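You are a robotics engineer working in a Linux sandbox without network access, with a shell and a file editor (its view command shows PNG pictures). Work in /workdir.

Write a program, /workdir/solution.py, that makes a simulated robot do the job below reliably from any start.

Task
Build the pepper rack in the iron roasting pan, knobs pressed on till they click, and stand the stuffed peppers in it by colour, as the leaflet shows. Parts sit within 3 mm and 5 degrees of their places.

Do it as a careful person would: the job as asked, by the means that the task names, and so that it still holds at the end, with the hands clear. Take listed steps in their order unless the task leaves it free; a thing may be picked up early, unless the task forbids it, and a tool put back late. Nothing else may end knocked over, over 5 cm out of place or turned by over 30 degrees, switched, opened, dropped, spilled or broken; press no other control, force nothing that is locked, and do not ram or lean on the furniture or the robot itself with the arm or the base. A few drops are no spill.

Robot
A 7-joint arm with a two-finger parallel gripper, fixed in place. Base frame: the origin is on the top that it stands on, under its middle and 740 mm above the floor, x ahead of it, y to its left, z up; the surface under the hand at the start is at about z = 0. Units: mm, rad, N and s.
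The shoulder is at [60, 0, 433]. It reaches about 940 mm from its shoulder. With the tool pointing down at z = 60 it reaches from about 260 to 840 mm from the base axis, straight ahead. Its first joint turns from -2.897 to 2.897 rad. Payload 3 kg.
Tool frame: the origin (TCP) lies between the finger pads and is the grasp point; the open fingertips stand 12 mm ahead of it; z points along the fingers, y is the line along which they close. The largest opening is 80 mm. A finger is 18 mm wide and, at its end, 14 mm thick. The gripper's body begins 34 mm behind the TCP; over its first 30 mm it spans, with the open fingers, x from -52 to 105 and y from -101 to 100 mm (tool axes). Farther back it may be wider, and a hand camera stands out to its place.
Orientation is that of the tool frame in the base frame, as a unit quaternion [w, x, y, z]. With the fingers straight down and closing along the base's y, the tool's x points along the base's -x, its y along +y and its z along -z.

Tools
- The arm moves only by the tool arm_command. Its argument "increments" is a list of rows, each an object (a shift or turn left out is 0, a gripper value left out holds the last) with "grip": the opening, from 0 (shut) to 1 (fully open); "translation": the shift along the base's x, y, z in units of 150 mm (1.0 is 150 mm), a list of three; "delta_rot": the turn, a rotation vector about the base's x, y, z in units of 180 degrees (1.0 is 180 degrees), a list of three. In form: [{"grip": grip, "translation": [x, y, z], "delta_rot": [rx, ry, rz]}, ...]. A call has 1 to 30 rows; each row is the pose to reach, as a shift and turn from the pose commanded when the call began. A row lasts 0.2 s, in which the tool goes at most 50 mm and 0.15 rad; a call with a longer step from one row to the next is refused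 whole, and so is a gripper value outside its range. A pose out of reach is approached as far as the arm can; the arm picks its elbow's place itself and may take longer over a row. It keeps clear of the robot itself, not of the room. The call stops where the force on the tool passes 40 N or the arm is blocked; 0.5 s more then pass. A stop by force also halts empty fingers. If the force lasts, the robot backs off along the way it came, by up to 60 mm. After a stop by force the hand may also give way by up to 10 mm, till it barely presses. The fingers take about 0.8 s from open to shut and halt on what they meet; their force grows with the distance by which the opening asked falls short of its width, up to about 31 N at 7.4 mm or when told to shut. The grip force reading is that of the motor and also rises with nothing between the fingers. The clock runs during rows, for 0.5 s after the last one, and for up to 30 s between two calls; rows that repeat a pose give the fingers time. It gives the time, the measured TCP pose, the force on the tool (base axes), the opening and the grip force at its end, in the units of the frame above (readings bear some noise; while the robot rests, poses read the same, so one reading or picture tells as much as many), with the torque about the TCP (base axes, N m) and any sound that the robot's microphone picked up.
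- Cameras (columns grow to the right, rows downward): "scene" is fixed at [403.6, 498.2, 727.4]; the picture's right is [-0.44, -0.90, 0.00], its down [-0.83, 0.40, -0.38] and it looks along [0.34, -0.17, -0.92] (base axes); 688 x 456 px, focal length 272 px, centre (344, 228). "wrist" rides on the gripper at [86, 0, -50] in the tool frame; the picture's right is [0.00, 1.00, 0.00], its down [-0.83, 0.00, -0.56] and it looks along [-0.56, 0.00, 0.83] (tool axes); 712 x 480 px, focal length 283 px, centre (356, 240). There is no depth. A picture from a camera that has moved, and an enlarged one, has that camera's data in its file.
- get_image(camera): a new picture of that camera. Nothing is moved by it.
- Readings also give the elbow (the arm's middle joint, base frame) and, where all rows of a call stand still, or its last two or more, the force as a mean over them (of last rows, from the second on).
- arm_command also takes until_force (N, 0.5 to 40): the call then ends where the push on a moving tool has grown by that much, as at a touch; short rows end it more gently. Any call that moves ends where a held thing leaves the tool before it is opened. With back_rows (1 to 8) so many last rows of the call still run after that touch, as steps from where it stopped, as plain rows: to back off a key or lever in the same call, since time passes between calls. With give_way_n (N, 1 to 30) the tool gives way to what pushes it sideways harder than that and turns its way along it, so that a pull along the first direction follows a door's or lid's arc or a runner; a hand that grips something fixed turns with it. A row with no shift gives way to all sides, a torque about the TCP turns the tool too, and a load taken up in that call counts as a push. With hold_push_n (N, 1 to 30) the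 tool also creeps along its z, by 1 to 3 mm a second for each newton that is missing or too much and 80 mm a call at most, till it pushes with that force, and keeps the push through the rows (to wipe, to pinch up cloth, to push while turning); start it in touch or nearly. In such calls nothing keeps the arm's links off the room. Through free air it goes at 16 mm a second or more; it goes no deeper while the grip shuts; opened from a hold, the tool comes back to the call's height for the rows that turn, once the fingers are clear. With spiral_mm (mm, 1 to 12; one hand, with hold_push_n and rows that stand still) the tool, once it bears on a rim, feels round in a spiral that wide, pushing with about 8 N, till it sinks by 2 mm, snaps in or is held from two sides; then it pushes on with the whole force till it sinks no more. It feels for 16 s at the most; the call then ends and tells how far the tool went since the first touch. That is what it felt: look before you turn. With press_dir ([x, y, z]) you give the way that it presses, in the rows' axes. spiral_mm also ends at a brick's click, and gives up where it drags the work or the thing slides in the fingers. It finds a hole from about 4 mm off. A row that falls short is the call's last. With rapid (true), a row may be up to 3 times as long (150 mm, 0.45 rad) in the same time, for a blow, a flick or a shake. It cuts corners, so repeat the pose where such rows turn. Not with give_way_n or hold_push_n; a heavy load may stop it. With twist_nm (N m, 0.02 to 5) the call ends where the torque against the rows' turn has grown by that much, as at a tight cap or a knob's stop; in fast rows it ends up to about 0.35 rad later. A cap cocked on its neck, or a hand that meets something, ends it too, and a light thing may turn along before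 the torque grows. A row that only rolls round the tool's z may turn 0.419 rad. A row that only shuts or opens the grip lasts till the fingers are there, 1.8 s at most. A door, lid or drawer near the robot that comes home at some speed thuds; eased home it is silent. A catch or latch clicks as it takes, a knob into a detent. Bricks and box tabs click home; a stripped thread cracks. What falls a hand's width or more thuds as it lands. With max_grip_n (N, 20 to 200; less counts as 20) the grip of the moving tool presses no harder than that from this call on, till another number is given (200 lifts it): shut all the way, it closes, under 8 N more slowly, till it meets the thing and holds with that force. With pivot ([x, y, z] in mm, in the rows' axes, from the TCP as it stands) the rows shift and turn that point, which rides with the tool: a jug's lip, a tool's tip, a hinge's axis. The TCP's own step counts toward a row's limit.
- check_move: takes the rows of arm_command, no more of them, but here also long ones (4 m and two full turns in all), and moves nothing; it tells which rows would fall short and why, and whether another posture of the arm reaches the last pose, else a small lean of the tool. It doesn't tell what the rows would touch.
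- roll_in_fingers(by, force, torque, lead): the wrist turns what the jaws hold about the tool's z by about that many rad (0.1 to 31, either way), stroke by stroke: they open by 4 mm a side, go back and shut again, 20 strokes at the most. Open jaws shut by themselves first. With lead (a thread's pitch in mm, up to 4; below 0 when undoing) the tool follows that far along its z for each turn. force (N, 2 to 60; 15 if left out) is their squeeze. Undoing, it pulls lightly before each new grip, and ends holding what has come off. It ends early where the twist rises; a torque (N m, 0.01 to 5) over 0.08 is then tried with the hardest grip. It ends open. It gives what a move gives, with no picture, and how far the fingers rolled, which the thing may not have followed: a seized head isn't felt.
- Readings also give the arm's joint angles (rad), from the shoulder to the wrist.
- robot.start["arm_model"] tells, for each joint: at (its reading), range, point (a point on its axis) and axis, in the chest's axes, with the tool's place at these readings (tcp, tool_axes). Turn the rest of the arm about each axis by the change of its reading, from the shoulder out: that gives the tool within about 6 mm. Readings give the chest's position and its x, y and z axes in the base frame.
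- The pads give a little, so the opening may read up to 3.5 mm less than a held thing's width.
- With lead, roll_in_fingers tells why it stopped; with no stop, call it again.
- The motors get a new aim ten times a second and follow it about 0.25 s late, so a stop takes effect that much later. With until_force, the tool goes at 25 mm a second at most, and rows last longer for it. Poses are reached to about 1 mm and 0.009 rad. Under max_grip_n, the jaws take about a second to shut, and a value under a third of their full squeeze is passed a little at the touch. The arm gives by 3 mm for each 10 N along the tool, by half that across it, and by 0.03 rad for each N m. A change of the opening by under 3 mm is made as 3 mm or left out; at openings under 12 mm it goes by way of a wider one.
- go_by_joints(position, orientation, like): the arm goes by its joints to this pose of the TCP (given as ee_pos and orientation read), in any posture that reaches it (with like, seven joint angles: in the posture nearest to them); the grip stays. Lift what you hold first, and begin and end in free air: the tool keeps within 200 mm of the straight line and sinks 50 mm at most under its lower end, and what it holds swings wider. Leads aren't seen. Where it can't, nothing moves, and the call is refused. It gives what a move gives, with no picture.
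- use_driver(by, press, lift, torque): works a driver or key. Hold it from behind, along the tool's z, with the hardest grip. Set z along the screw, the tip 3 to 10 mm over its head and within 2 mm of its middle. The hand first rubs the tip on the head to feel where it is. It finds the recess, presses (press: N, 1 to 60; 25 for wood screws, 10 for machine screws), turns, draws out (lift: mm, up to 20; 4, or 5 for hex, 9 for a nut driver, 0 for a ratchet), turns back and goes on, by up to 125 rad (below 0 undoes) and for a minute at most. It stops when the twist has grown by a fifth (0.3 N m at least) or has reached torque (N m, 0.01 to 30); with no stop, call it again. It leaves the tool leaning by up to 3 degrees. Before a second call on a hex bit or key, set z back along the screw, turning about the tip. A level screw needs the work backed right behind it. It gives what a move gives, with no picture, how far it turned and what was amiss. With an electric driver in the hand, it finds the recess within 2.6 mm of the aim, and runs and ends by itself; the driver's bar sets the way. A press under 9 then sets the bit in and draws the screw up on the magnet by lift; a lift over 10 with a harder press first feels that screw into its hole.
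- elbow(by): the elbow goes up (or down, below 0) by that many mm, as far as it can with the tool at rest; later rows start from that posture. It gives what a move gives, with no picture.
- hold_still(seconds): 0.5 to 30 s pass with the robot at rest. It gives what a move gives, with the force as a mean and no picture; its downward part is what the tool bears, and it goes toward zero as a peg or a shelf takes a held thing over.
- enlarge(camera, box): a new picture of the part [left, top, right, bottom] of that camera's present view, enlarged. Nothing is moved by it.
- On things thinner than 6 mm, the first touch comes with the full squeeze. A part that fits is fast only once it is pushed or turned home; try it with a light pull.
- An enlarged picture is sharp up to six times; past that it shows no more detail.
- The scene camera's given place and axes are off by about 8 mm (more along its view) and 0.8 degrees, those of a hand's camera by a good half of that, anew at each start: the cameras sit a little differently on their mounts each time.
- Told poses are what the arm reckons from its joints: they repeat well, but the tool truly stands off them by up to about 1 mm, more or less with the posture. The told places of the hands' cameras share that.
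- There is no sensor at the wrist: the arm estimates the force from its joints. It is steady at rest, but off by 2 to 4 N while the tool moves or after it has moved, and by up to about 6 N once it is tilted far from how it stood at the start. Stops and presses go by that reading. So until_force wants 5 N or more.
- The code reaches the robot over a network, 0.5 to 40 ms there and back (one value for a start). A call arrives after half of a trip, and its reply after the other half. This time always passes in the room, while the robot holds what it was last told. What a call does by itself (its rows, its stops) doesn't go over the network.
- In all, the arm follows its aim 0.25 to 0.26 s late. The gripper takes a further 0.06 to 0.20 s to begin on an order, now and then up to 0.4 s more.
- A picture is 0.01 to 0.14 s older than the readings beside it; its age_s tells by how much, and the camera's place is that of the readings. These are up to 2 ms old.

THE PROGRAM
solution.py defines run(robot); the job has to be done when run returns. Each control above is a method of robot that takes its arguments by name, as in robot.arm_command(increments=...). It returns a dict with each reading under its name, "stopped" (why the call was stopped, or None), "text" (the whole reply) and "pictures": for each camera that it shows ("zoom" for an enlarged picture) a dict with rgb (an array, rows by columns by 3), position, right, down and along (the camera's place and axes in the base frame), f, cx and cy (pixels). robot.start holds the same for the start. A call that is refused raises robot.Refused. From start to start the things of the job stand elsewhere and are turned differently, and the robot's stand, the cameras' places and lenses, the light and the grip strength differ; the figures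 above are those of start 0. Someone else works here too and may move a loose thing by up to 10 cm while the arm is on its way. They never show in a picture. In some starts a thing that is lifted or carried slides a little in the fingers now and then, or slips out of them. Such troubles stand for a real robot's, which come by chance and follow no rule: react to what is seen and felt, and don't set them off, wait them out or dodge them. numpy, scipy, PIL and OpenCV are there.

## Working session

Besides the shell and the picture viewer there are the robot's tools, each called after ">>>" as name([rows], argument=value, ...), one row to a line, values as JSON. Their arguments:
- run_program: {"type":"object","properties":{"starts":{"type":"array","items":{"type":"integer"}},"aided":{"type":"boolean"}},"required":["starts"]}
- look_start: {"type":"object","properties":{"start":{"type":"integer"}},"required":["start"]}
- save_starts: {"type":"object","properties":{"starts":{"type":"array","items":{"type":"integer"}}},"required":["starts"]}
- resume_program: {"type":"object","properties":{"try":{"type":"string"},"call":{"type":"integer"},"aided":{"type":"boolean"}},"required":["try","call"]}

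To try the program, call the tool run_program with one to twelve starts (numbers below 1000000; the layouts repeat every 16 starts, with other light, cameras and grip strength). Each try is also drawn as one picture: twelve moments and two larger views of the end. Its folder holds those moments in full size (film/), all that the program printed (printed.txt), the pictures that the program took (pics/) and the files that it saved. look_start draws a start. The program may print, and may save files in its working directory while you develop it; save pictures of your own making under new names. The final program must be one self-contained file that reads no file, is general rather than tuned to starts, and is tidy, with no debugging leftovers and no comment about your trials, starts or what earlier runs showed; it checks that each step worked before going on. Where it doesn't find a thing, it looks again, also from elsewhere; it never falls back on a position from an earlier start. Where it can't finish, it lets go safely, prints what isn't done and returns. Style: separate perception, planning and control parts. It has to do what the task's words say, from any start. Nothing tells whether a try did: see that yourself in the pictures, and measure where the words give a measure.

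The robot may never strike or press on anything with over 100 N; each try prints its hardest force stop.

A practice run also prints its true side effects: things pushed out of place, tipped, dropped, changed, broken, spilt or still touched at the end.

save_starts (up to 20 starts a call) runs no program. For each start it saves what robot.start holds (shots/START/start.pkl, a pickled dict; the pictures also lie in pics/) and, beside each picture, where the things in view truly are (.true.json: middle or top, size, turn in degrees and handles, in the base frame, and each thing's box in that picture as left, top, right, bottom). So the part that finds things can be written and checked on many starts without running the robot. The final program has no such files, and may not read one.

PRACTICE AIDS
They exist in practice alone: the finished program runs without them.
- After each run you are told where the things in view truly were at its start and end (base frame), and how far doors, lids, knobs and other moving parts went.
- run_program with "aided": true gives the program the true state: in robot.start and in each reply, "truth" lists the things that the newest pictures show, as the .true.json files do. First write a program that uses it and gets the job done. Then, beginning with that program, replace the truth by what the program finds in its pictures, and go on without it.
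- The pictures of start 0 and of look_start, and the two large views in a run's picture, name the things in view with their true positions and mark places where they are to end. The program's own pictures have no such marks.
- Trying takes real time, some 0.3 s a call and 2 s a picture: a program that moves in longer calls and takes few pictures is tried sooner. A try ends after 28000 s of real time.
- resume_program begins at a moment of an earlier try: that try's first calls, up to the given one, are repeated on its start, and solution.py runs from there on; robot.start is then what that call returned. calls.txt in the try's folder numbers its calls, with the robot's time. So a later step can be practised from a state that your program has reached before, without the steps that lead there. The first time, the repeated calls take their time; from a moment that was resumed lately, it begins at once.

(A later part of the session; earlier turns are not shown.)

```bash
cd /workdir; cat src/50_control.py src/60_job.py
```

```text
# ======================================================================================== control

def straight(start, end, step):
    """Rows along a straight line."""
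    shift, turn = end[:3, 3] - start[:3, 3], turn_between(start, end)
    count = max(1, int(np.ceil(max(norm(shift) / step, norm(turn) / ROW_TURN * ROW_SHIFT / step))))
    poses = np.array([frame(turn=turn * row / count) @ start for row in range(1, count + 1)])
    poses[:, :3, 3] = start[:3, 3] + np.arange(1, count + 1)[:, None] / count * shift
    return poses


class Arm:
    """Moves the tool by absolute poses and keeps the latest readings."""

    def __init__(self, robot):
        self.robot, self.reading = robot, robot.start
        self.aim = self.pose
        self.sounds = []

    @property
    def pose(self):
        w, x, y, z = self.reading["orientation"]
        return frame(self.reading["ee_pos"], Rotation.from_quat([x, y, z, w]).as_rotvec())

    @property
    def opening(self):
        return self.reading["gripper_width"]

    def rows(self, poses):
        shifts, turns = (poses[:, :3, 3] - self.aim[:3, 3]) / 150, turn_between(self.aim, poses) / np.pi
        return [{"translation": shift.tolist(), "delta_rot": turn.tolist()} for shift, turn in zip(shifts, turns)]

    def note(self, reply):
        """Take in a reply; gives the reason why the move ended early, if it did."""
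        self.reading = reply
        if reply.get("heard"):
            self.sounds.append(str(reply["heard"]))
        return reply["stopped"] or next((key for key in reply if key.startswith("out of reach")), None)

    def command(self, poses, opening=None, **options):
        """Run rows, in as many calls as they need; gives the reason why they ended early, if they did."""
        for first in range(0, len(poses), 30):
            rows = self.rows(poses[first:first + 30])
            if opening is not None:
                rows[0]["grip"] = float(np.clip(opening / 80, 0, 1))
            ended = self.note(self.robot.arm_command(increments=rows, **options))
            if ended:
                self.aim = self.pose
                return ended
            self.aim = poses[first:first + 30][-1]
        if norm(self.aim[:3, 3] - self.pose[:3, 3]) > 2.5:
            self.aim = self.pose
        return None

    def follow(self, poses, opening=None):
        ended = self.command(poses, opening)
        if ended:
            raise Setback(f"a move ended early: {ended[:90]}")

    def slide(self, goal, step=25.0):
        poses = straight(self.aim, goal, step)
        self.follow(np.concatenate([poses, poses[-1:]]))

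    def touch(self, goal, force, step=4.0):
        """Go slowly towards a pose till the push has grown by `force`; tells whether it did."""
        start = self.aim
        ended = self.command(straight(start, goal, step), until_force=force)
        if ended and "force" not in ended:
            raise Setback(f"a slow move ended early: {ended[:90]}")
        if ended:
            way = (goal - start)[:3, 3]
            self.aim = goal.copy()
            self.aim[:3, 3] = start[:3, 3] + way * ((self.pose - start)[:3, 3] @ way) / (way @ way)
        return bool(ended)

    def align(self, goal):
        """Take out the small error with which poses are reached."""
        for _ in range(2):
            shift, turn = (goal - self.pose)[:3, 3], turn_between(self.pose, goal)
            if norm(shift[:2]) < 0.3 and norm(turn) < 0.004:
                return
            aim = frame(turn=turn) @ self.aim
            aim[:3, 3] = self.aim[:3, 3] + shift
            self.slide(aim, 10)

    def grip(self, opening, squeeze=200.0):
        self.command(self.aim[None], opening, max_grip_n=squeeze)

    def can_follow(self, poses, keep=()):
        """Ask the robot about some of these rows, among them those to keep."""
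        some = np.unique(np.r_[np.linspace(0, len(poses) - 1, 30 - len(keep)).round(), keep].astype(int))
        return "fall short" not in self.robot.check_move(increments=self.rows(poses[some]))["text"]

    def take_posture(self, angles):
        """Swing the elbow round to another posture that holds the tool where it is."""
        x, y, z, w = Rotation.from_matrix(self.aim[:3, :3]).as_quat()
        try:
            reply = self.robot.go_by_joints(position=self.aim[:3, 3].tolist(), orientation=[w, x, y, z],
                                            like=angles.tolist())
        except self.robot.Refused:
            return
        if self.note(reply):
            self.aim = self.pose


class Eyes:
    """Takes pictures with the hand camera."""

    def __init__(self, robot, arm):
        self.robot, self.arm = robot, arm
        picture = robot.start["pictures"]["wrist"]
        tool = frame(robot.start["ee_pos"],
                     Rotation.from_matrix(np.transpose(robot.start["arm_model"]["tool_axes"])).as_rotvec())
        self.told_mount = inverse(tool) @ camera_pose(picture)
        self.camera = Camera(self.told_mount)
        self.whole = View(picture, self.camera, tool)

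    def look(self, points=None, screens=()):
        """A view, enlarged on these points where that helps, less the fingers and the screens."""
        size = np.array(self.whole.mask.shape[::-1])
        zoom = 1.0
        if points is not None:
            self.whole.carrier = self.arm.pose
            pixels = np.clip(self.whole.project(points), 0, size)
            low, high = pixels.min(0) - 25, pixels.max(0) + 25
            zoom = min(3.0, (size / (high - low)).min())
        if zoom < 1.2:
            picture = self.robot.get_image(camera="wrist")["pictures"]["wrist"]
        else:
            half = size / zoom / 2
            middle = np.clip((low + high) / 2, half, size - half)
            picture = self.robot.enlarge(camera="wrist", box=np.r_[middle - half, middle + half].tolist())["pictures"]["zoom"]
        # The camera's axes are told more finely than the tool's.
        tool = camera_pose(picture) @ inverse(self.told_mount)
        tool[:3, 3] = self.arm.pose[:3, 3]
        fingers = [transform(tool, box_corners(*span)) for span in finger_spans(self.arm.opening)]
        return View(picture, self.camera, tool).without(fingers + list(screens))


# ======================================================================================== the job

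class Job:
    def __init__(self, robot):
        self.world = World()
        self.arm = Arm(robot)
        self.eyes = Eyes(robot, self.arm)
        self.planner = Planner(robot.start, self.world)
        self.held, self.in_hand, self.grasp = None, None, None

    # ---- moving and looking

    def load(self, kind=None, in_hand=None):
        if kind is None and self.held is None:
            return None
        kind, in_hand = (self.held.kind, self.in_hand) if kind is None else (kind, in_hand)
        return np.concatenate([block.under(in_hand).surface(8) for block in kind.blocks])

    def mend_posture(self):
        arm = self.arm
        angles = self.planner.better_posture(arm.aim, np.array(arm.reading["joint angles"]), arm.opening, self.load())
        if angles is not None:
            arm.take_posture(angles)

    def travel(self, goal, opening=None):
        """Go to a pose, in stretches between which the posture is mended."""
        arm = self.arm
        for _ in range(6):
            self.mend_posture()
            for route in self.planner.routes(arm.aim, goal, max(arm.opening, opening or 0), self.load()):
                swing = np.abs(polar(route)[:, 0] - polar(arm.aim)[0])
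                stretch = route[swing < 0.9] if swing.max() > 1.3 else route
                if arm.can_follow(stretch):
                    break
            else:
                break
            arm.follow(stretch, opening)
            if len(stretch) == len(route):
                return self.mend_posture()
        raise Setback("no clear way for the hand")

    def look(self, points=None):
        carried = [] if self.held is None else [transform(self.arm.pose @ self.in_hand, p) for p in self.held.kind.pieces]
        return self.eyes.look(points, carried)

    def view_of(self, target, distance, points=None, heading=None, lean=-20.0):
        poses, cost = self.planner.viewpoints(target, distance, self.eyes.camera.mount, self.arm.opening, self.load())
        headings, leans, _ = tool_angles(poses)
        cost += np.abs(leans - np.radians(lean)) * 3
        if heading is not None:
            cost += 2 * np.abs(wrap(headings - heading))
        for index in np.argsort(cost)[:4]:
            if np.isfinite(cost[index]):
                try:
                    self.travel(poses[index])
                    return self.look(points)
                except Setback as e:
                    print("viewpoint", e)
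        raise Setback("no viewpoint")

    # ---- taking stock

    def scan(self):
        arm, views = self.arm, []
        start = polar(arm.aim)
        side = 1 if start[0] > 0 else -1
        stops = [(np.radians(azimuth * side), radius, CEILING, 0, np.radians(lean), 0) for azimuth, radius, lean in
                 ((65, 340, 0), (20, 340, 0), (-25, 340, 0), (-70, 340, 0),
                  (-70, 320, -25), (-25, 320, -25), (20, 320, -25), (65, 320, -25))]
        corners = [start, np.r_[start[:2], CEILING, start[3:]], np.r_[start[0], 340, CEILING, start[3:]]]
        for stop in stops:
            arm.follow(sweep(corners + [np.array(stop)]))
            views.append(self.look())
            corners = [np.array(stop)]
        return views

    def best(self, kind, views, centre, radius, count=1, calibrating=False):
        found = find(kind, views, self.world, centre, radius, count, MOUNT_ERROR if calibrating else FIXED)
        if len(found) < count:
            raise Setback(f"a {kind.name} was not found")
        if calibrating:
            self.eyes.camera.mount = self.eyes.camera.mount @ found[0][1].mount_error
            self.show_mount()
        return [thing for thing, _ in found]

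    def show_mount(self):
        error = inverse(self.eyes.told_mount) @ self.eyes.camera.mount
        print(" mount", error[:3, 3].round(1), np.degrees(turn_between(np.eye(4), error)).round(2))

    def survey(self):
        world = self.world
        views = self.scan()
        world.pan, = self.best(PAN, views, (300, 0), 600, calibrating=True)
        world.leaflet, = self.best(LEAFLET, views, world.pan.middle, 420)
        plate, = self.best(PLATE, views, world.pan.middle, 520, calibrating=True)
        world.loose.append(plate)
        azimuth = polar(tool_pose(plate.middle, 0))[0]
        close = [self.view_of(plate.middle + (dx, dy, 0), distance, None, azimuth + np.radians(heading), lean)
                 for heading, lean, distance, dx, dy in ((-70, -25, 240, 0, 0), (-20, 5, 230, 30, 0), (20, -40, 200, 0, 30),
                                                         (70, -10, 240, -30, 0), (120, -25, 190, 0, -30))]
        result = locate(PLATE, plate.pose, close, world.screens(), 9, MOUNT_ERROR)
        self.eyes.camera.mount = self.eyes.camera.mount @ result.mount_error
        plate.pose = result.pose
        print("calibration", round(result.support, 2), result.count)
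        self.show_mount()
        views += close
        world.loose += self.best(LEG, close, plate.middle, 210, 2)
        world.loose += self.best(KNOB, close, plate.middle, 300, 2)
        self.relocate(world.pan, [self.view_of(world.pan.middle, 260)], 10)
        peppers = [thing for thing, _ in find(PEPPER, views, world, world.pan.middle, 520, 11)]
        middle = np.median([pepper.middle for pepper in peppers], axis=0)
        world.loose += peppers
        near = [self.view_of(middle, 260)]
        for pepper in peppers:
            world.loose.remove(pepper)
        world.loose += self.best(PEPPER, near, middle, 200, 11)
        DEV.append((0, 'colours', DEVC[:]))
        print([p.colour[0] for p in world.supply(PEPPER)], world.leaflet.pose[:2, 3].round(), np.degrees(yaw_of(world.leaflet.pose)).round())
        for part in world.loose:
            world.note_holder(part)

    def relocate(self, thing, views, slack=4.0):
        """Fit a thing anew where it is believed to be."""
        world = self.world
        edges = world.rack_edges if thing is world.pan else thing.kind.edges
        screens = world.screens(thing) + (thing.pieces() if thing.kind in (LEG, PLATE) else [])
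        result = fit(edges, thing.pose, views, screens, SHIFTING if thing.kind.round else SLIDING, slack)
        print(" see", thing.name, round(result.support, 2), result.count, (result.pose - thing.pose)[:2, 3].round(1),
              round(np.degrees(yaw_of(result.pose) - yaw_of(thing.pose)), 2))
        if result.support < 0.4:
            raise Setback(f"the {thing.name} is not where it was")
        if thing is world.pan:
            world.move_pan(result.pose)
        else:
            thing.pose = result.pose

    def measure_in_hand(self):
        kind = self.held.kind
        view = self.eyes.look(transform(self.arm.pose @ self.in_hand, np.concatenate(kind.pieces)))
        tool = view.carrier
        pivot = level(*tool[:3, 3], tool_angles(tool)[0])
        result = fit(kind.edges_in_hand, tool @ self.in_hand, [view], (), (3, 0.5, 3, 0.01, 0.1, 0.03), 3.0, pivot)
        change = inverse(pivot) @ result.pose @ inverse(tool @ self.in_hand) @ pivot
        print(" in hand", round(result.support, 2), result.count, change[:3, 3].round(1),
              np.degrees(turn_between(np.eye(4), change)).round(1), self.arm.opening)
        DEV.append((len(LOG) - 1, kind.name, self.in_hand, self.eyes.camera.mount, self.arm.opening, tool))
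        if self.arm.opening < self.grasp.width - 4:
            raise Setback("the part slipped out")

    # ---- picking and placing

    def take(self, part, grasp, pick):
        arm, kind = self.arm, part.kind
        hold = inverse(part.pose) @ pick
        self.relocate(part, [self.look(np.concatenate(part.pieces()))])
        pick = part.pose @ hold
        arm.slide(raised(pick, 28))
        arm.align(raised(pick, 28))
        if arm.touch(level(z=-28) @ arm.aim, 8.0):
            raise Setback("the fingers met something")
        arm.grip(0, kind.squeeze)
        if abs(arm.opening - grasp.width) > 3:
            raise Setback("the fingers did not close on the part")
        self.held, self.grasp, self.in_hand = part, grasp, inverse(arm.pose) @ part.pose
        self.world.loose.remove(part)
        self.measure_in_hand()
        arm.slide(raised(arm.aim, 24), 8)
        arm.slide(raised(arm.aim, kind.hover - 24))
        self.measure_in_hand()

    def seat(self, spot, place, final):
        arm, world, part = self.arm, self.world, self.held
        kind = part.kind
        turned = min(spot.offset @ kind.turns, key=lambda t: norm(turn_between(world.pan.pose @ t, place @ self.in_hand)))
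        self.travel(raised(place, kind.hover))
        self.measure_in_hand()
        self.relocate(world.pan, [self.look(world.pan.pieces()[0])])
        place = world.pan.pose @ turned @ inverse(self.in_hand)
        height = 52 if kind is PEPPER else 28
        arm.slide(raised(place, height))
        arm.align(raised(place, height))
        arm.sounds.clear()
        if not arm.touch(level(z=-height - 8) @ arm.aim, kind.push, 3):
            raise Setback("the part met nothing")
        if kind is KNOB:
            arm.touch(level(z=-8) @ arm.aim, 22, 1)
        gap = (arm.pose - place)[:3, 3]
        print(" seated", gap.round(1), arm.sounds, arm.reading["wrist_force"])
        if gap[2] > 3:
            self.measure_in_hand()
            raise Setback("the part did not go home")
        arm.grip(self.grasp.release)
        part.pose, self.held = spot.pose, None
        part.seat = spot.offset
        (world.built if final else world.loose).append(part)
        arm.slide(raised(arm.aim, 20), 10)
        arm.slide(raised(arm.aim, kind.hover - 20))
        view = self.look(world.pan.pieces()[0])
        self.relocate(world.pan, [view])
        screens = world.screens(part) + (part.pieces() if part.kind in (LEG, PLATE) else [])
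        result = fit(kind.edges, part.pose, [view], screens, SHIFTING if kind.round else SLIDING)
        print(" check", round(result.support, 2), result.count, (result.pose - part.pose)[:2, 3].round(1))

    def feasible(self, move):
        kind, planner = move.part.kind, self.planner
        above, over = raised(move.pick, kind.hover), raised(move.place, kind.hover)
        self.world.loose.remove(move.part)
        on = next(planner.routes(above, over, move.grasp.width, self.load(kind, inverse(move.pick) @ move.part.pose)), None)
        self.world.loose.append(move.part)
        if on is None:
            print("no route")
            return False
        try:
            self.travel(above, move.grasp.opening)
        except Setback as e:
            print("cannot go", e)
            return False
        rows = np.concatenate([[move.pick, above], on, [move.place]])
        fine = self.arm.can_follow(rows, [0, 1, len(rows) - 2])
        if not fine:
            print("refused")
        return fine

    def run(self):
        world = self.world
        self.survey()
        for kind, colour, seats in STEPS:
            goals = [Spot(world.pan, seat) for seat in seats]
            while goals:
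                parts = world.supply(kind, colour)
                stations = [g for g in goals if all(norm(p.pose[:2, 3] - g.pose[:2, 3]) > 20 for p in parts)] * (kind is LEG)
                move = next(filter(self.feasible, self.planner.transfers(parts, goals, stations)), None)
                if move is None:
                    raise Setback("no plan")
                print(move.part.name, round(move.cost, 1), np.degrees(polar(move.pick)[3:5]).round(), np.degrees(polar(move.place)[3:5]).round(),
                      move.grasp.tool[:3, 3], np.degrees(tool_angles(move.grasp.tool)[0]).round(), self.arm.reading["time_s"], move.final)
                self.take(move.part, move.grasp, move.pick)
                self.seat(move.spot, move.place, move.final)
                if move.final:
                    goals.remove(move.spot)


DEV = []


def run(robot):
    job = Job(robot)
    try:
        job.run()
        print("DONE")
    except Setback as setback:
        print("SETBACK", setback)
        job.eyes.look()
        job.arm.slide(raised(job.arm.aim, max(5, 200 - job.arm.aim[2, 3])))
        job.eyes.look()
    finally:
        robot.get_image(camera="scene")
        _pk.dump(DEV, open("dev.pkl", "wb"))
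```

```bash
cd /workdir; cat dev/spy.py; cat dev/lib.py; cat dev/q.py; ls dev runs; for s in 1 2 11 12 22 24; do echo "== $s"; tail -n 14 runs/015_start$s/out.txt; done
```

```text
# ---- practice only: logs every call and hides the truth from the program
import pickle as _pk, traceback as _tb, time as _tm
_real_run = run
LOG = []
class _Spy:
    def __init__(s, robot):
        s._r = robot; s.Refused = robot.Refused
        s.start = {k: v for k, v in robot.start.items() if k != "truth"}
        s._keep("start", {}, robot.start)
    def _keep(s, name, kw, r):
        r = dict(r)
        if r.get("pictures"):
            r["pictures"] = {c: {k: v for k, v in dict(p).items() if k != "rgb"} for c, p in r["pictures"].items()}
        LOG.append((name, kw, r))
    def __getattr__(s, name):
        def call(**kw):
            try: r = getattr(s._r, name)(**kw)
            except s.Refused as e:
                LOG.append((name, kw, {"refused": str(e)})); raise
            s._keep(name, kw, r)
            return {k: v for k, v in r.items() if k != "truth"}
        return call
def run(robot):
    import sys, io, contextlib
    class Tee(io.TextIOBase):
        def write(s, t):
            if t.strip() and (not LINES or LINES[-1].endswith("\n")): LINES.append(f"[{len(LOG)-1}] ")
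            LINES.append(t); return len(t)
    LINES = []
    t0 = _tm.process_time()
    try:
        with contextlib.redirect_stdout(Tee()):
            _real_run(_Spy(robot))
    except Exception:
        LINES.append(_tb.format_exc())
    finally:
        _pk.dump(LOG, open("log.pkl", "wb"))
        text = "".join(LINES); open("out.txt", "w").write(text)
        print("cpu", round(_tm.process_time() - t0), "calls", len(LOG), text[-260:])
import glob,pickle,json,os,time,sys
import numpy as np
for _f in sorted(glob.glob('/workdir/src/*.py')): exec(compile(open(_f).read(),_f,'exec'))
np.set_printoptions(suppress=True,linewidth=200,precision=2)
def draw(view,items,size=None):
    im=view.rgb[:,:,::-1].copy(); im[view.mask==0]=(im[view.mask==0]*0.6+[60,0,60]).astype(np.uint8)
    for edges,pose in items:
        for e in edges:
            P,_=e.trace(pose,view)
            for u in view.project(transform(pose,P)):
                if abs(u).max()<3000: cv2.circle(im,tuple((u*16).astype(int).tolist()),12,(255,255,0),-1,cv2.LINE_AA,4)
    return im if size is None else cv2.resize(im,size,interpolation=cv2.INTER_AREA)
def sheet(ims,cols,out='/workdir/m0.png'):
    ims=[cv2.resize(i,ims[0].shape[1::-1]) for i in ims]
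    while len(ims)%cols: ims.append(0*ims[0])
    cv2.imwrite(out,np.vstack([np.hstack(ims[i:i+cols]) for i in range(0,len(ims),cols)]))
def label(im,t): cv2.putText(im,str(t),(3,16),0,0.55,(255,0,255),2); return im
def xyt(T): return np.r_[T[:3,3],np.degrees(yaw_of(T))].round(1)
def load_log(run):
    run="/workdir/runs/"+run
    log=pickle.load(open(run+'/log.pkl','rb')); files=sorted((f for f in glob.glob(run+'/pics/*.png')),key=lambda f:int(os.path.basename(f).split('_')[0]))
    files=[f for f in files if not os.path.basename(f).startswith('000_')]
    k=0
    for i,(n,kw,r) in enumerate(log):
        for c,p in (r.get('pictures') or {}).items():
            if i==0: p['file']=f'{run}/pics/000_{c}.png'
            else: p['file']=files[k]; k+=1
    return log
def with_rgb(r):
    r=dict(r)
    if r.get('pictures'): r['pictures']={c:dict(p,rgb=cv2.imread(p['file'])[:,:,::-1].copy()) for c,p in r['pictures'].items()}
    return r
class EndOfLog(BaseException): pass
class Replay:
    """feeds a logged run back to the program"""
    class Refused(Exception): pass
    def __init__(s,run,stop=None):
        s.log=load_log(run); s.i=0; s.start=with_rgb(s.log[0][2]); s.stop=stop or len(s.log)
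    def __getattr__(s,name):
        def call(**kw):
            s.i+=1
            if s.i>=min(s.stop,len(s.log)): raise EndOfLog
            n,k,r=s.log[s.i]
            if n!=name: raise EndOfLog(f'diverged at {s.i}: {name} for {n}')
            if 'refused' in r: raise s.Refused(r['refused'])
            return with_rgb(r)
        return call
def pics(run,idx,cols=3,size=(534,360),out='/workdir/m0.png'):
    log=load_log(run); ims=[]
    for i in idx:
        for p in (log[i][2].get('pictures') or {}).values(): ims.append(label(cv2.resize(cv2.imread(p['file']),size,interpolation=cv2.INTER_AREA),i))
    sheet(ims,cols,out)
def calls(run,a=0,b=None):
    for i,(n,kw,r) in list(enumerate(load_log(run)))[a:b]:
        if n in('get_image','enlarge'): print(i,n); continue
        o={k:v for k,v in kw.items() if k not in('increments','position','orientation','like')}
        print(i,n[:8],len(kw.get('increments',[])),o or '',r.get('time_s'),r.get('ee_pos'),r.get('wrist_force'),r.get('gripper_width'),r.get('heard') or '',(r.get('stopped') or r.get('refused') or '')[:150],[k for k in r if k.startswith('out of')] or '', r['text'][:120] if n=='check_move' else '')
_LOGS={}
def L(run):
    if run not in _LOGS: _LOGS[run]=load_log(run)
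    return _LOGS[run]
def last_reading(run,i):
    return next(r for n,k,r in L(run)[i::-1] if 'ee_pos' in r)
def told_mount(run):
    s=L(run)[0][2]; tool=frame(s['ee_pos'],Rotation.from_matrix(np.transpose(s['arm_model']['tool_axes'])).as_rotvec())
    return inverse(tool)@camera_pose(s['pictures']['wrist'])
def view_at(run,i,mount):
    p=list(with_rgb(L(run)[i][2])['pictures'].values())[0]; r=last_reading(run,i)
    tool=camera_pose(p)@inverse(told_mount(run)); tool[:3,3]=r['ee_pos']
    return View(p,Camera(mount),tool).without([transform(tool,box_corners(*s)) for s in finger_spans(r['gripper_width'])])
def dev_of(run): return pickle.load(open(f'/workdir/runs/{run}/dev.pkl','rb'))
KINDS={k.name:k for k in(LEG,PLATE,KNOB,PEPPER)}
exec(open('/workdir/dev/lib.py').read()); exec(sys.argv[1])
dev:
checks.pkl
exp3.py
exp5.py
exp6.py
exp_lib.py
leaflets.pkl
lib.py
m1.py
m1b.py
m2.py
m3.py
m4.py
m5.py
m6.py
m7.py
meas.py
meas2.py
mount4.npy
panx.npy
q.py
show.py
spy.py
stats.py
t1.py
t2.py
t3.py
t4.py
t5.py
t6.py
t7.py
t8.py

runs:
002_start0
003_start0
004_start0
005_start4
006_start4
007_start0
007_start10
007_start15
008_start0
009_start0
009_start10
009_start13
009_start6
009_start8
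009_start9
010_start15
011_start15
012_start15
013_start15
014_start0
014_start1
014_start10
014_start15
014_start3
014_start5
015_start1
015_start11
015_start12
015_start14
015_start2
015_start22
015_start24
015_start7
== 1
[39] knob [(0.72, 0.98, 28, -336), (0.27, 0.37, 167, -314), (0.65, 0.89, -82, -362), (0.3, 0.42, 99, -386), (0.34, 0.49, 181, -366)]
[43]  see pan 0.97 151 [-0.1  0.8] -0.23
[43] pepper [(0.5, 0.56, 396, 71), (0.55, 0.63, 437, 32), (0.49, 0.57, 477, 71), (0.44, 0.52, 517, 111), (0.48, 0.57, 475, 149), (0.44, 0.54, 436, 110), (0.52, 0.64, 475, -8), (0.47, 0.58, 515, 188), (0.58, 0.74, 516, 31), (0.37, 0.5, 596, 110), (0.33, 0.47, 557, 150), (0.19, 0.45, 486, -107), (0.14, 0.33, 154, -119), (0.2, 0.49, 508, -125)]
[47] pepper [(0.68, 0.85, 475, 71), (0.68, 0.85, 475, 150), (0.69, 0.88, 515, 111), (0.79, 1.0, 514, 32), (0.65, 0.82, 435, 32), (0.63, 0.8, 396, 72), (0.79, 1.0, 435, 111), (0.79, 1.0, 515, 190), (0.66, 0.85, 474, -7), (0.77, 1.0, 594, 110), (0.72, 0.95, 554, 150), (0.24, 0.5, 348, 27), (0.24, 0.54, 546, -79), (0.15, 0.35, 502, -77)]
[47] ['r', 'y', 'r', 'g', 'y', 'r', 'g', 'g', 'y', 'r', 'g'] [ 467. -189.] -126.0
[54] leg 4.8 [ -2. -30.] [-89. -30.] [ 0.  0. 56.] 45.0 82.5 True
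[55]  see leg 0.99 108 [-1.  -0.2] 0.03
[61]  in hand 0.77 56 [-0.4 -0.4  0.8] [ 0.3 -1.7 -0.5] 7.3
[64]  in hand 0.92 78 [-0.2 -1.1 -0.1] [3.2 0.6 0.8] 7.3
[71]  in hand 0.86 72 [ 0.2 -0.4 -1.8] [-0.4 -0.6  3.6] 7.3
[72]  see pan 0.83 87 [-0.7  0.6] 0.02
[76]  seated [ 0.8 -0.1 16.5] [] [-0.3, -0.2, 1.5]
[77]  in hand 0.64 55 [-0.7 -0.5 -0.3] [ 2.6 -0.1  1.1] 7.3
[77] SETBACK the part did not go home
== 2
[16] pan [(0.86, 0.93, 395, 0), (0.41, 0.62, 429, 27), (0.42, 0.68, 375, -16), (0.27, 0.52, 621, 229)]
[16]  mount [-3.4  1.6  7.9] [0.25 0.47 0.3 ]
[16] leaflet [(0.43, 0.69, 566, -128), (0.15, 0.25, 581, 47), (0.24, 0.4, 684, -10), (0.2, 0.34, 486, -32)]
[16] plate [(0.9, 0.99, 239, -295), (0.56, 0.79, 202, -328), (0.46, 0.66, 228, -246), (0.5, 0.73, 276, -262)]
[16]  mount [-3.7 -0.3  7.7] [-0.26  0.41  0.37]
[31] calibration 1.0 955
[31]  mount [-3.4  1.8  8. ] [0.13 0.23 0.85]
[31] leg [(0.74, 0.92, 218, -113), (0.65, 0.82, 166, -159), (0.28, 0.41, 284, -103), (0.42, 0.64, 150, -141), (0.44, 0.72, 230, -127)]
[31] knob [(0.76, 0.99, 105, -224), (0.28, 0.4, 192, -278), (0.24, 0.34, 153, -310), (0.29, 0.42, 275, -263), (0.28, 0.4, 229, -246)]
[31] SETBACK a knob was not found
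== 11
[70]  check 0.78 111 [-0.1 -0.3]
[73] leg 5.4 [-19. -30.] [-39. -30.] [ 0.  0. 56.] 0.0 97.8 True
[74]  see leg 1.0 149 [-0.1 -0.7] 0.23
[80]  in hand 0.87 102 [ 1.3  0.7 -1.3] [-0.8  1.4 -0.6] 7.3
[83]  in hand 0.83 99 [ 0.8 -0.2 -1.5] [ 0.4 -0.4  0.1] 7.3
[86]  in hand 0.83 99 [ 0.9  0.4 -1.7] [-0.1 -0.4 -0.1] 7.3
[87]  see pan 1.0 49 [-0.6  0.4] 0.04
[91]  seated [ 0.3 -0.2 -0. ] [] [1.8, -0.3, -1.9]
[95]  see pan 1.0 55 [-0.1  0.1] -0.04
[95]  check 0.86 124 [ 0.6 -0.3]
[98] leg 3.4 [  8. -42.] [ 71. -42.] [ 0.  0. 43.] 90.0 119.8 True
[99]  see leg 0.92 133 [0.3 0.8] 0.31
[103]  in hand 0.99 80 [-11.4  -0.4 -15.4] [ -0.7 -19.8   0.2] 7.7
[105] SETBACK a move ended early: stopped in row 3: the held thing left the tool; the commanded pose is now the measured one
== 12
[122]  see pan 0.96 205 [-0.3  0.1] 0.01
[122]  check 0.99 151 [-0.1  0.1]
[125] knob 1.1 [-12. -24.] [  6. -24.] [ 0.  0. 25.] 0.0 148.7 True
[126]  see knob 0.97 64 [-0.3 -0.7] 0.0
[132]  in hand 0.97 58 [-0.7 -0.   0.9] [ 0.2 -1.  -5.8] 26.1
[135]  in hand 0.98 59 [-0.4 -0.   0.6] [ 0.2 -0.4  0.8] 26.1
[138]  in hand 0.98 59 [-0.7 -0.1  0.7] [ 0.3 -0.8  1. ] 26.1
[139]  see pan 1.0 251 [ 0.1 -0.1] -0.06
[142]  seated [ 0.8 -0.6  0.8] ['snap'] [-0.5, 1.5, 2.6]
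[146]  see pan 0.98 245 [ 0.2 -0. ] 0.04
[146]  check 0.98 63 [ 0.7 -0.3]
[149] knob 0.4 [-48.  -0.] [-4. -0.] [ 0.  0. 25.] 0.0 172.7 True
[150]  see knob 0.59 42 [0.2 0.3] 0.0
[153] SETBACK the fingers did not close on the part
== 22
[333]  see pan 1.0 105 [ 0.2 -0.1] -0.01
[333]  check 1.0 40 [0.2 0.6]
[336] green pepper 2.0 [-26.  -0.] [-57.  -0.] [ 0.  0. 62.] 0.0 345.1 True
[337]  see green pepper 1.0 40 [-0.5 -0.1] 0.0
[343]  in hand 0.67 99 [ 0.6 -0.9 -0.3] [ 0.3 -0.5  4.7] 26.0
[346]  in hand 0.78 115 [-1.4 -0.9  1. ] [ 0.6 -0.4 28.6] 26.0
[349]  in hand 0.71 104 [-1.5 -0.9  0.9] [ 0.7 -0.4 27.4] 26.0
[350]  see pan 0.82 143 [-0.3  0. ] -0.15
[354]  seated [-0.4  0.3  0.1] [] [-0.7, -0.8, 4.4]
[358]  see pan 0.9 162 [0.  0.1] 0.04
[358]  check 1.0 40 [-0.3 -0.7]
[379] cannot go no clear way for the hand
[400] cannot go no clear way for the hand
[400] SETBACK no plan
== 24

Traceback (most recent call last):
  File "solution.py", line 1347, in run
    _real_run(_Spy(robot))
    ~~~~~~~~~^^^^^^^^^^^^^
  File "solution.py", line 1308, in run
    job.arm.slide(raised(job.arm.aim, max(5, 200 - job.arm.aim[2, 3])))
    ~~~~~~~~~~~~~^^^^^^^^^^^^^^^^^^^^^^^^^^^^^^^^^^^^^^^^^^^^^^^^^^^^^^
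  File "solution.py", line 977, in slide
    self.follow(np.concatenate([poses, poses[-1:]]))
    ~~~~~~~~~~~^^^^^^^^^^^^^^^^^^^^^^^^^^^^^^^^^^^^^
  File "solution.py", line 973, in follow
    raise Setback(f"a move ended early: {ended[:90]}")
<run_path>.Setback: a move ended early: out of reach, approached as far as the arm can
```

```bash
cd /workdir; python dev/q.py "calls('015_start11',98,110)"; python dev/q.py "calls('015_start12',146,160)"; tail -n 30 runs/015_start24/out.txt | head -20; python dev/q.py "calls('015_start24',-14)"; python dev/q.py "calls('015_start22',358,402)"
```

```text
98 check_mo 18  None None None None    every row is in reach
99 enlarge
100 arm_comm 3  121.0 [236.2, -24.8, 78.8] [0.2, 0.5, 0.5] 28.3    
101 arm_comm 7 {'until_force': 8.0} 122.9 [236.2, -24.7, 51.1] [2.1, 0.5, 1.6] 28.3    
102 arm_comm 1 {'max_grip_n': 200.0} 124.0 [236.3, -24.7, 51.1] [2.2, 0.4, 1.7] 7.7    
103 enlarge
104 arm_comm 4  125.5 [235.7, -24.6, 74.5] [1.9, -0.3, -2.5] 7.7    
105 arm_comm 3  126.4 [235.5, -24.9, 121.0] [2.7, -0.4, -1.6] 0.0  stopped in row 3: the held thing left the tool; the commanded pose is now the measured one  
106 get_image
107 arm_comm 5  127.9 [235.8, -24.8, 199.6] [1.0, 0.0, -0.4] 0.0    
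108 get_image
109 get_image
146 enlarge
147 check_mo 12  None None None None    every row is in reach
148 arm_comm 12  172.7 [180.7, -366.4, 102.5] [1.1, 2.0, 1.1] 45.9    
149 check_mo 18  None None None None    every row is in reach
150 enlarge
151 arm_comm 3  173.9 [181.0, -366.2, 60.8] [-0.1, 1.0, 0.5] 45.9    
152 arm_comm 7 {'until_force': 8.0} 175.9 [180.9, -366.1, 32.5] [1.1, 0.7, -0.1] 45.9    
153 arm_comm 1 {'max_grip_n': 200.0} 177.0 [180.9, -366.0, 32.4] [1.1, 0.7, -0.1] 0.0    
154 get_image
155 arm_comm 8  179.2 [181.3, -366.2, 200.0] [0.8, 1.3, -1.2] 0.0    
156 get_image
157 get_image
    job.run()
    ~~~~~~~^^
  File "solution.py", line 1291, in run
    self.take(move.part, move.grasp, move.pick)
    ~~~~~~~~~^^^^^^^^^^^^^^^^^^^^^^^^^^^^^^^^^^
  File "solution.py", line 1222, in take
    arm.slide(raised(arm.aim, kind.hover - 24))
    ~~~~~~~~~^^^^^^^^^^^^^^^^^^^^^^^^^^^^^^^^^^
  File "solution.py", line 977, in slide
    self.follow(np.concatenate([poses, poses[-1:]]))
    ~~~~~~~~~~~^^^^^^^^^^^^^^^^^^^^^^^^^^^^^^^^^^^^^
  File "solution.py", line 973, in follow
    raise Setback(f"a move ended early: {ended[:90]}")
<run_path>.Setback: a move ended early: out of reach, approached as far as the arm can

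During handling of the above exception, another exception occurred:

Traceback (most recent call last):
  File "solution.py", line 1347, in run
    _real_run(_Spy(robot))
113 arm_comm 13  131.4 [164.1, -112.1, 103.3] [0.8, 0.2, -0.2] 45.4    
114 check_mo 20  None None None None    every row is in reach
115 enlarge
116 arm_comm 3  132.6 [164.6, -111.1, 61.4] [2.0, -2.3, -0.4] 45.4    
117 arm_comm 2  133.5 [166.0, -111.0, 61.2] [-0.5, -2.6, 0.2] 45.4    
118 arm_comm 2  134.4 [165.4, -111.9, 60.2] [0.6, -2.4, 0.0] 45.4    
119 arm_comm 7 {'until_force': 8.0} 136.3 [165.0, -111.0, 32.9] [1.5, -1.5, 1.6] 45.4    
120 arm_comm 1 {'max_grip_n': 200.0} 137.9 [165.0, -111.0, 32.9] [1.4, -1.4, 1.6] 26.3    
121 enlarge
122 arm_comm 4  139.4 [165.3, -111.5, 56.1] [-0.1, -1.6, -0.5] 26.3    
123 arm_comm 3  140.1 [164.8, -111.5, 69.3] [1.6, -1.3, -1.0] 26.3   ['out of reach, approached as far as the arm can'] 
124 get_image
125 arm_comm 7  140.8 [164.8, -111.5, 69.2] [1.7, -1.3, -1.1] 26.3   ['out of reach, approached as far as the arm can'] 
126 get_image
358 enlarge
359 check_mo 30  None None None None    would fall short: row 21, 22, 23, 24, 25, 26, 27, 28, 29, 30 (row 21: joint 7 at its end (1 is at the shoulder); short b
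360 check_mo 30  None None None None    would fall short: row 22, 23, 24, 25, 26, 27, 28, 29, 30 (row 22: joint 7 at its end (1 is at the shoulder); short by 3.
361 check_mo 30  None None None None    would fall short: row 22, 23, 24, 25, 26, 27, 28, 29, 30 (row 22: joint 7 at its end (1 is at the shoulder); short by 3.
362 check_mo 30  None None None None    would fall short: row 18, 19, 20, 21, 28, 29, 30 (row 18: joint 7 at its end (1 is at the shoulder); short by 1.0 mm and
363 check_mo 30  None None None None    would fall short: row 18, 19, 20, 21, 28, 29, 30 (row 18: joint 7 at its end (1 is at the shoulder); short by 1.0 mm and
364 check_mo 30  None None None None    would fall short: row 21, 22, 23, 24, 25, 26, 27, 28, 29, 30 (row 21: joint 7 at its end (1 is at the shoulder); short b
365 check_mo 30  None None None None    would fall short: row 21, 22, 23, 24, 25, 26, 27, 28, 29, 30 (row 21: joint 7 at its end (1 is at the shoulder); short b
366 check_mo 30  None None None None    would fall short: row 18, 19, 20, 21, 27, 28, 29, 30 (row 18: joint 7 at its end (1 is at the shoulder); short by 1.0 mm
367 check_mo 30  None None None None    would fall short: row 18, 19, 20, 21, 22, 28, 29, 30 (row 18: joint 7 at its end (1 is at the shoulder); short by 2.0 mm
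368 check_mo 30  None None None None    would fall short: row 20, 21, 22, 23, 24, 25, 26, 27, 28, 29, 30 (row 20: joint 7 at its end (1 is at the shoulder); sho
369 check_mo 30  None None None None    would fall short: row 20, 21, 22, 23, 24, 25, 26, 27, 28, 29, 30 (row 20: joint 7 at its end (1 is at the shoulder); sho
370 check_mo 30  None None None None    would fall short: row 17, 18, 19, 20, 21, 25, 26, 27, 28, 29, 30 (row 17: joint 7 at its end (1 is at the shoulder); sho
371 check_mo 30  None None None None    would fall short: row 18, 19, 20, 21, 22, 23, 28, 29, 30 (row 18: joint 7 at its end (1 is at the shoulder); short by 2.
372 check_mo 30  None None None None    would fall short: row 17, 18, 19, 26, 27, 28, 29, 30 (row 17: joint 7 at its end (1 is at the shoulder); short by 1.0 mm
373 check_mo 30  None None None None    would fall short: row 17, 18, 19, 20, 28, 29, 30 (row 17: joint 7 at its end (1 is at the shoulder); short by 2.0 mm and
374 check_mo 30  None None None None    would fall short: row 20, 21, 22, 23, 24, 25, 26, 27, 28, 29, 30 (row 20: joint 7 at its end (1 is at the shoulder); sho
375 check_mo 30  None None None None    would fall short: row 20, 21, 22, 23, 24, 25, 26, 27, 28, 29, 30 (row 20: joint 7 at its end (1 is at the shoulder); sho
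376 check_mo 30  None None None None    would fall short: row 17, 18, 19, 20, 21, 25, 26, 27, 28, 29, 30 (row 17: joint 7 at its end (1 is at the shoulder); sho
377 check_mo 30  None None None None    would fall short: row 18, 19, 20, 21, 22, 23, 28, 29, 30 (row 18: joint 7 at its end (1 is at the shoulder); short by 1.
378 check_mo 30  None None None None    would fall short: row 17, 18, 19, 20, 26, 27, 28, 29, 30 (row 17: joint 7 at its end (1 is at the shoulder); short by 1.
379 check_mo 30  None None None None    would fall short: row 17, 18, 19, 20, 21, 28, 29, 30 (row 17: joint 7 at its end (1 is at the shoulder); short by 1.0 mm
380 check_mo 30  None None None None    would fall short: row 21, 22, 23, 24, 25, 26, 27, 28, 29, 30 (row 21: joint 7 at its end (1 is at the shoulder); short b
381 check_mo 30  None None None None    would fall short: row 22, 23, 24, 25, 26, 27, 28, 29, 30 (row 22: joint 7 at its end (1 is at the shoulder); short by 3.
382 check_mo 30  None None None None    would fall short: row 22, 23, 24, 25, 26, 27, 28, 29, 30 (row 22: joint 7 at its end (1 is at the shoulder); short by 3.
383 check_mo 30  None None None None    would fall short: row 18, 19, 20, 21, 28, 29, 30 (row 18: joint 7 at its end (1 is at the shoulder); short by 1.0 mm and
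384 check_mo 30  None None None None    would fall short: row 18, 19, 20, 21, 28, 29, 30 (row 18: joint 7 at its end (1 is at the shoulder); short by 1.0 mm and
385 check_mo 30  None None None None    would fall short: row 21, 22, 23, 24, 25, 26, 27, 28, 29, 30 (row 21: joint 7 at its end (1 is at the shoulder); short b
386 check_mo 30  None None None None    would fall short: row 21, 22, 23, 24, 25, 26, 27, 28, 29, 30 (row 21: joint 7 at its end (1 is at the shoulder); short b
387 check_mo 30  None None None None    would fall short: row 17, 18, 19, 20, 21, 27, 28, 29, 30 (row 17: joint 7 at its end (1 is at the shoulder); short by 2.
388 check_mo 30  None None None None    would fall short: row 18, 19, 20, 21, 22, 28, 29, 30 (row 18: joint 7 at its end (1 is at the shoulder); short by 1.0 mm
389 check_mo 30  None None None None    would fall short: row 20, 21, 22, 23, 24, 25, 26, 27, 28, 29, 30 (row 20: joint 7 at its end (1 is at the shoulder); sho
390 check_mo 30  None None None None    would fall short: row 20, 21, 22, 23, 24, 25, 26, 27, 28, 29, 30 (row 20: joint 7 at its end (1 is at the shoulder); sho
391 check_mo 30  None None None None    would fall short: row 17, 18, 19, 20, 21, 25, 26, 27, 28, 29, 30 (row 17: joint 7 at its end (1 is at the shoulder); sho
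392 check_mo 30  None None None None    would fall short: row 18, 19, 20, 21, 22, 23, 28, 29, 30 (row 18: joint 7 at its end (1 is at the shoulder); short by 2.
393 check_mo 30  None None None None    would fall short: row 17, 18, 19, 26, 27, 28, 29, 30 (row 17: joint 7 at its end (1 is at the shoulder); short by 1.0 mm
394 check_mo 30  None None None None    would fall short: row 17, 18, 19, 20, 28, 29, 30 (row 17: joint 7 at its end (1 is at the shoulder); short by 1.0 mm and
395 check_mo 30  None None None None    would fall short: row 20, 21, 22, 23, 24, 25, 26, 27, 28, 29, 30 (row 20: joint 7 at its end (1 is at the shoulder); sho
396 check_mo 30  None None None None    would fall short: row 20, 21, 22, 23, 24, 25, 26, 27, 28, 29, 30 (row 20: joint 7 at its end (1 is at the shoulder); sho
397 check_mo 30  None None None None    would fall short: row 17, 18, 19, 20, 21, 25, 26, 27, 28, 29, 30 (row 17: joint 7 at its end (1 is at the shoulder); sho
398 check_mo 30  None None None None    would fall short: row 18, 19, 20, 21, 22, 23, 28, 29, 30 (row 18: joint 7 at its end (1 is at the shoulder); short by 1.
399 check_mo 30  None None None None    would fall short: row 17, 18, 19, 20, 26, 27, 28, 29, 30 (row 17: joint 7 at its end (1 is at the shoulder); short by 1.
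400 check_mo 30  None None None None    would fall short: row 17, 18, 19, 20, 21, 28, 29, 30 (row 17: joint 7 at its end (1 is at the shoulder); short by 1.0 mm
401 get_image
```

```bash
cd /workdir; python dev/q.py "
for run in ['015_start11','015_start12','015_start2']:
    log=L(run); last={}
    print(run)
    for i,(n,k,r) in enumerate(log):
        for t in r.get('truth') or []:
            if i==0 and t is r['truth'][0]: print(t)
            nm=t['name']; p=np.array(t.get('middle',t.get('top')))
            if nm in last and norm(p-last[nm][1])>3 and ('knob' in nm or 'leg' in nm or 'board' in nm): print(' ',nm,last[nm],'->',i,p)
            last[nm]=(i,p)
    print({k:v for k,v in last.items() if 'pepper' not in k})
"
```

```text
015_start11
{'name': 'iron roasting pan', 'centre': [304.0, 201.0, 10.0], 'size': [270.0, 160.0, 20.0], 'yaw': -166.0, 'tilt': 0, 'foot_top_z': [0.0, 20.0]}Traceback (most recent call last):
  File "/workdir/dev/q.py", line 1, in <module>
    exec(open('/workdir/dev/lib.py').read()); exec(sys.argv[1])
                                              ~~~~^^^^^^^^^^^^^
  File "<string>", line 9, in <module>
TypeError: unsupported operand type(s) for -: 'NoneType' and 'NoneType'
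```

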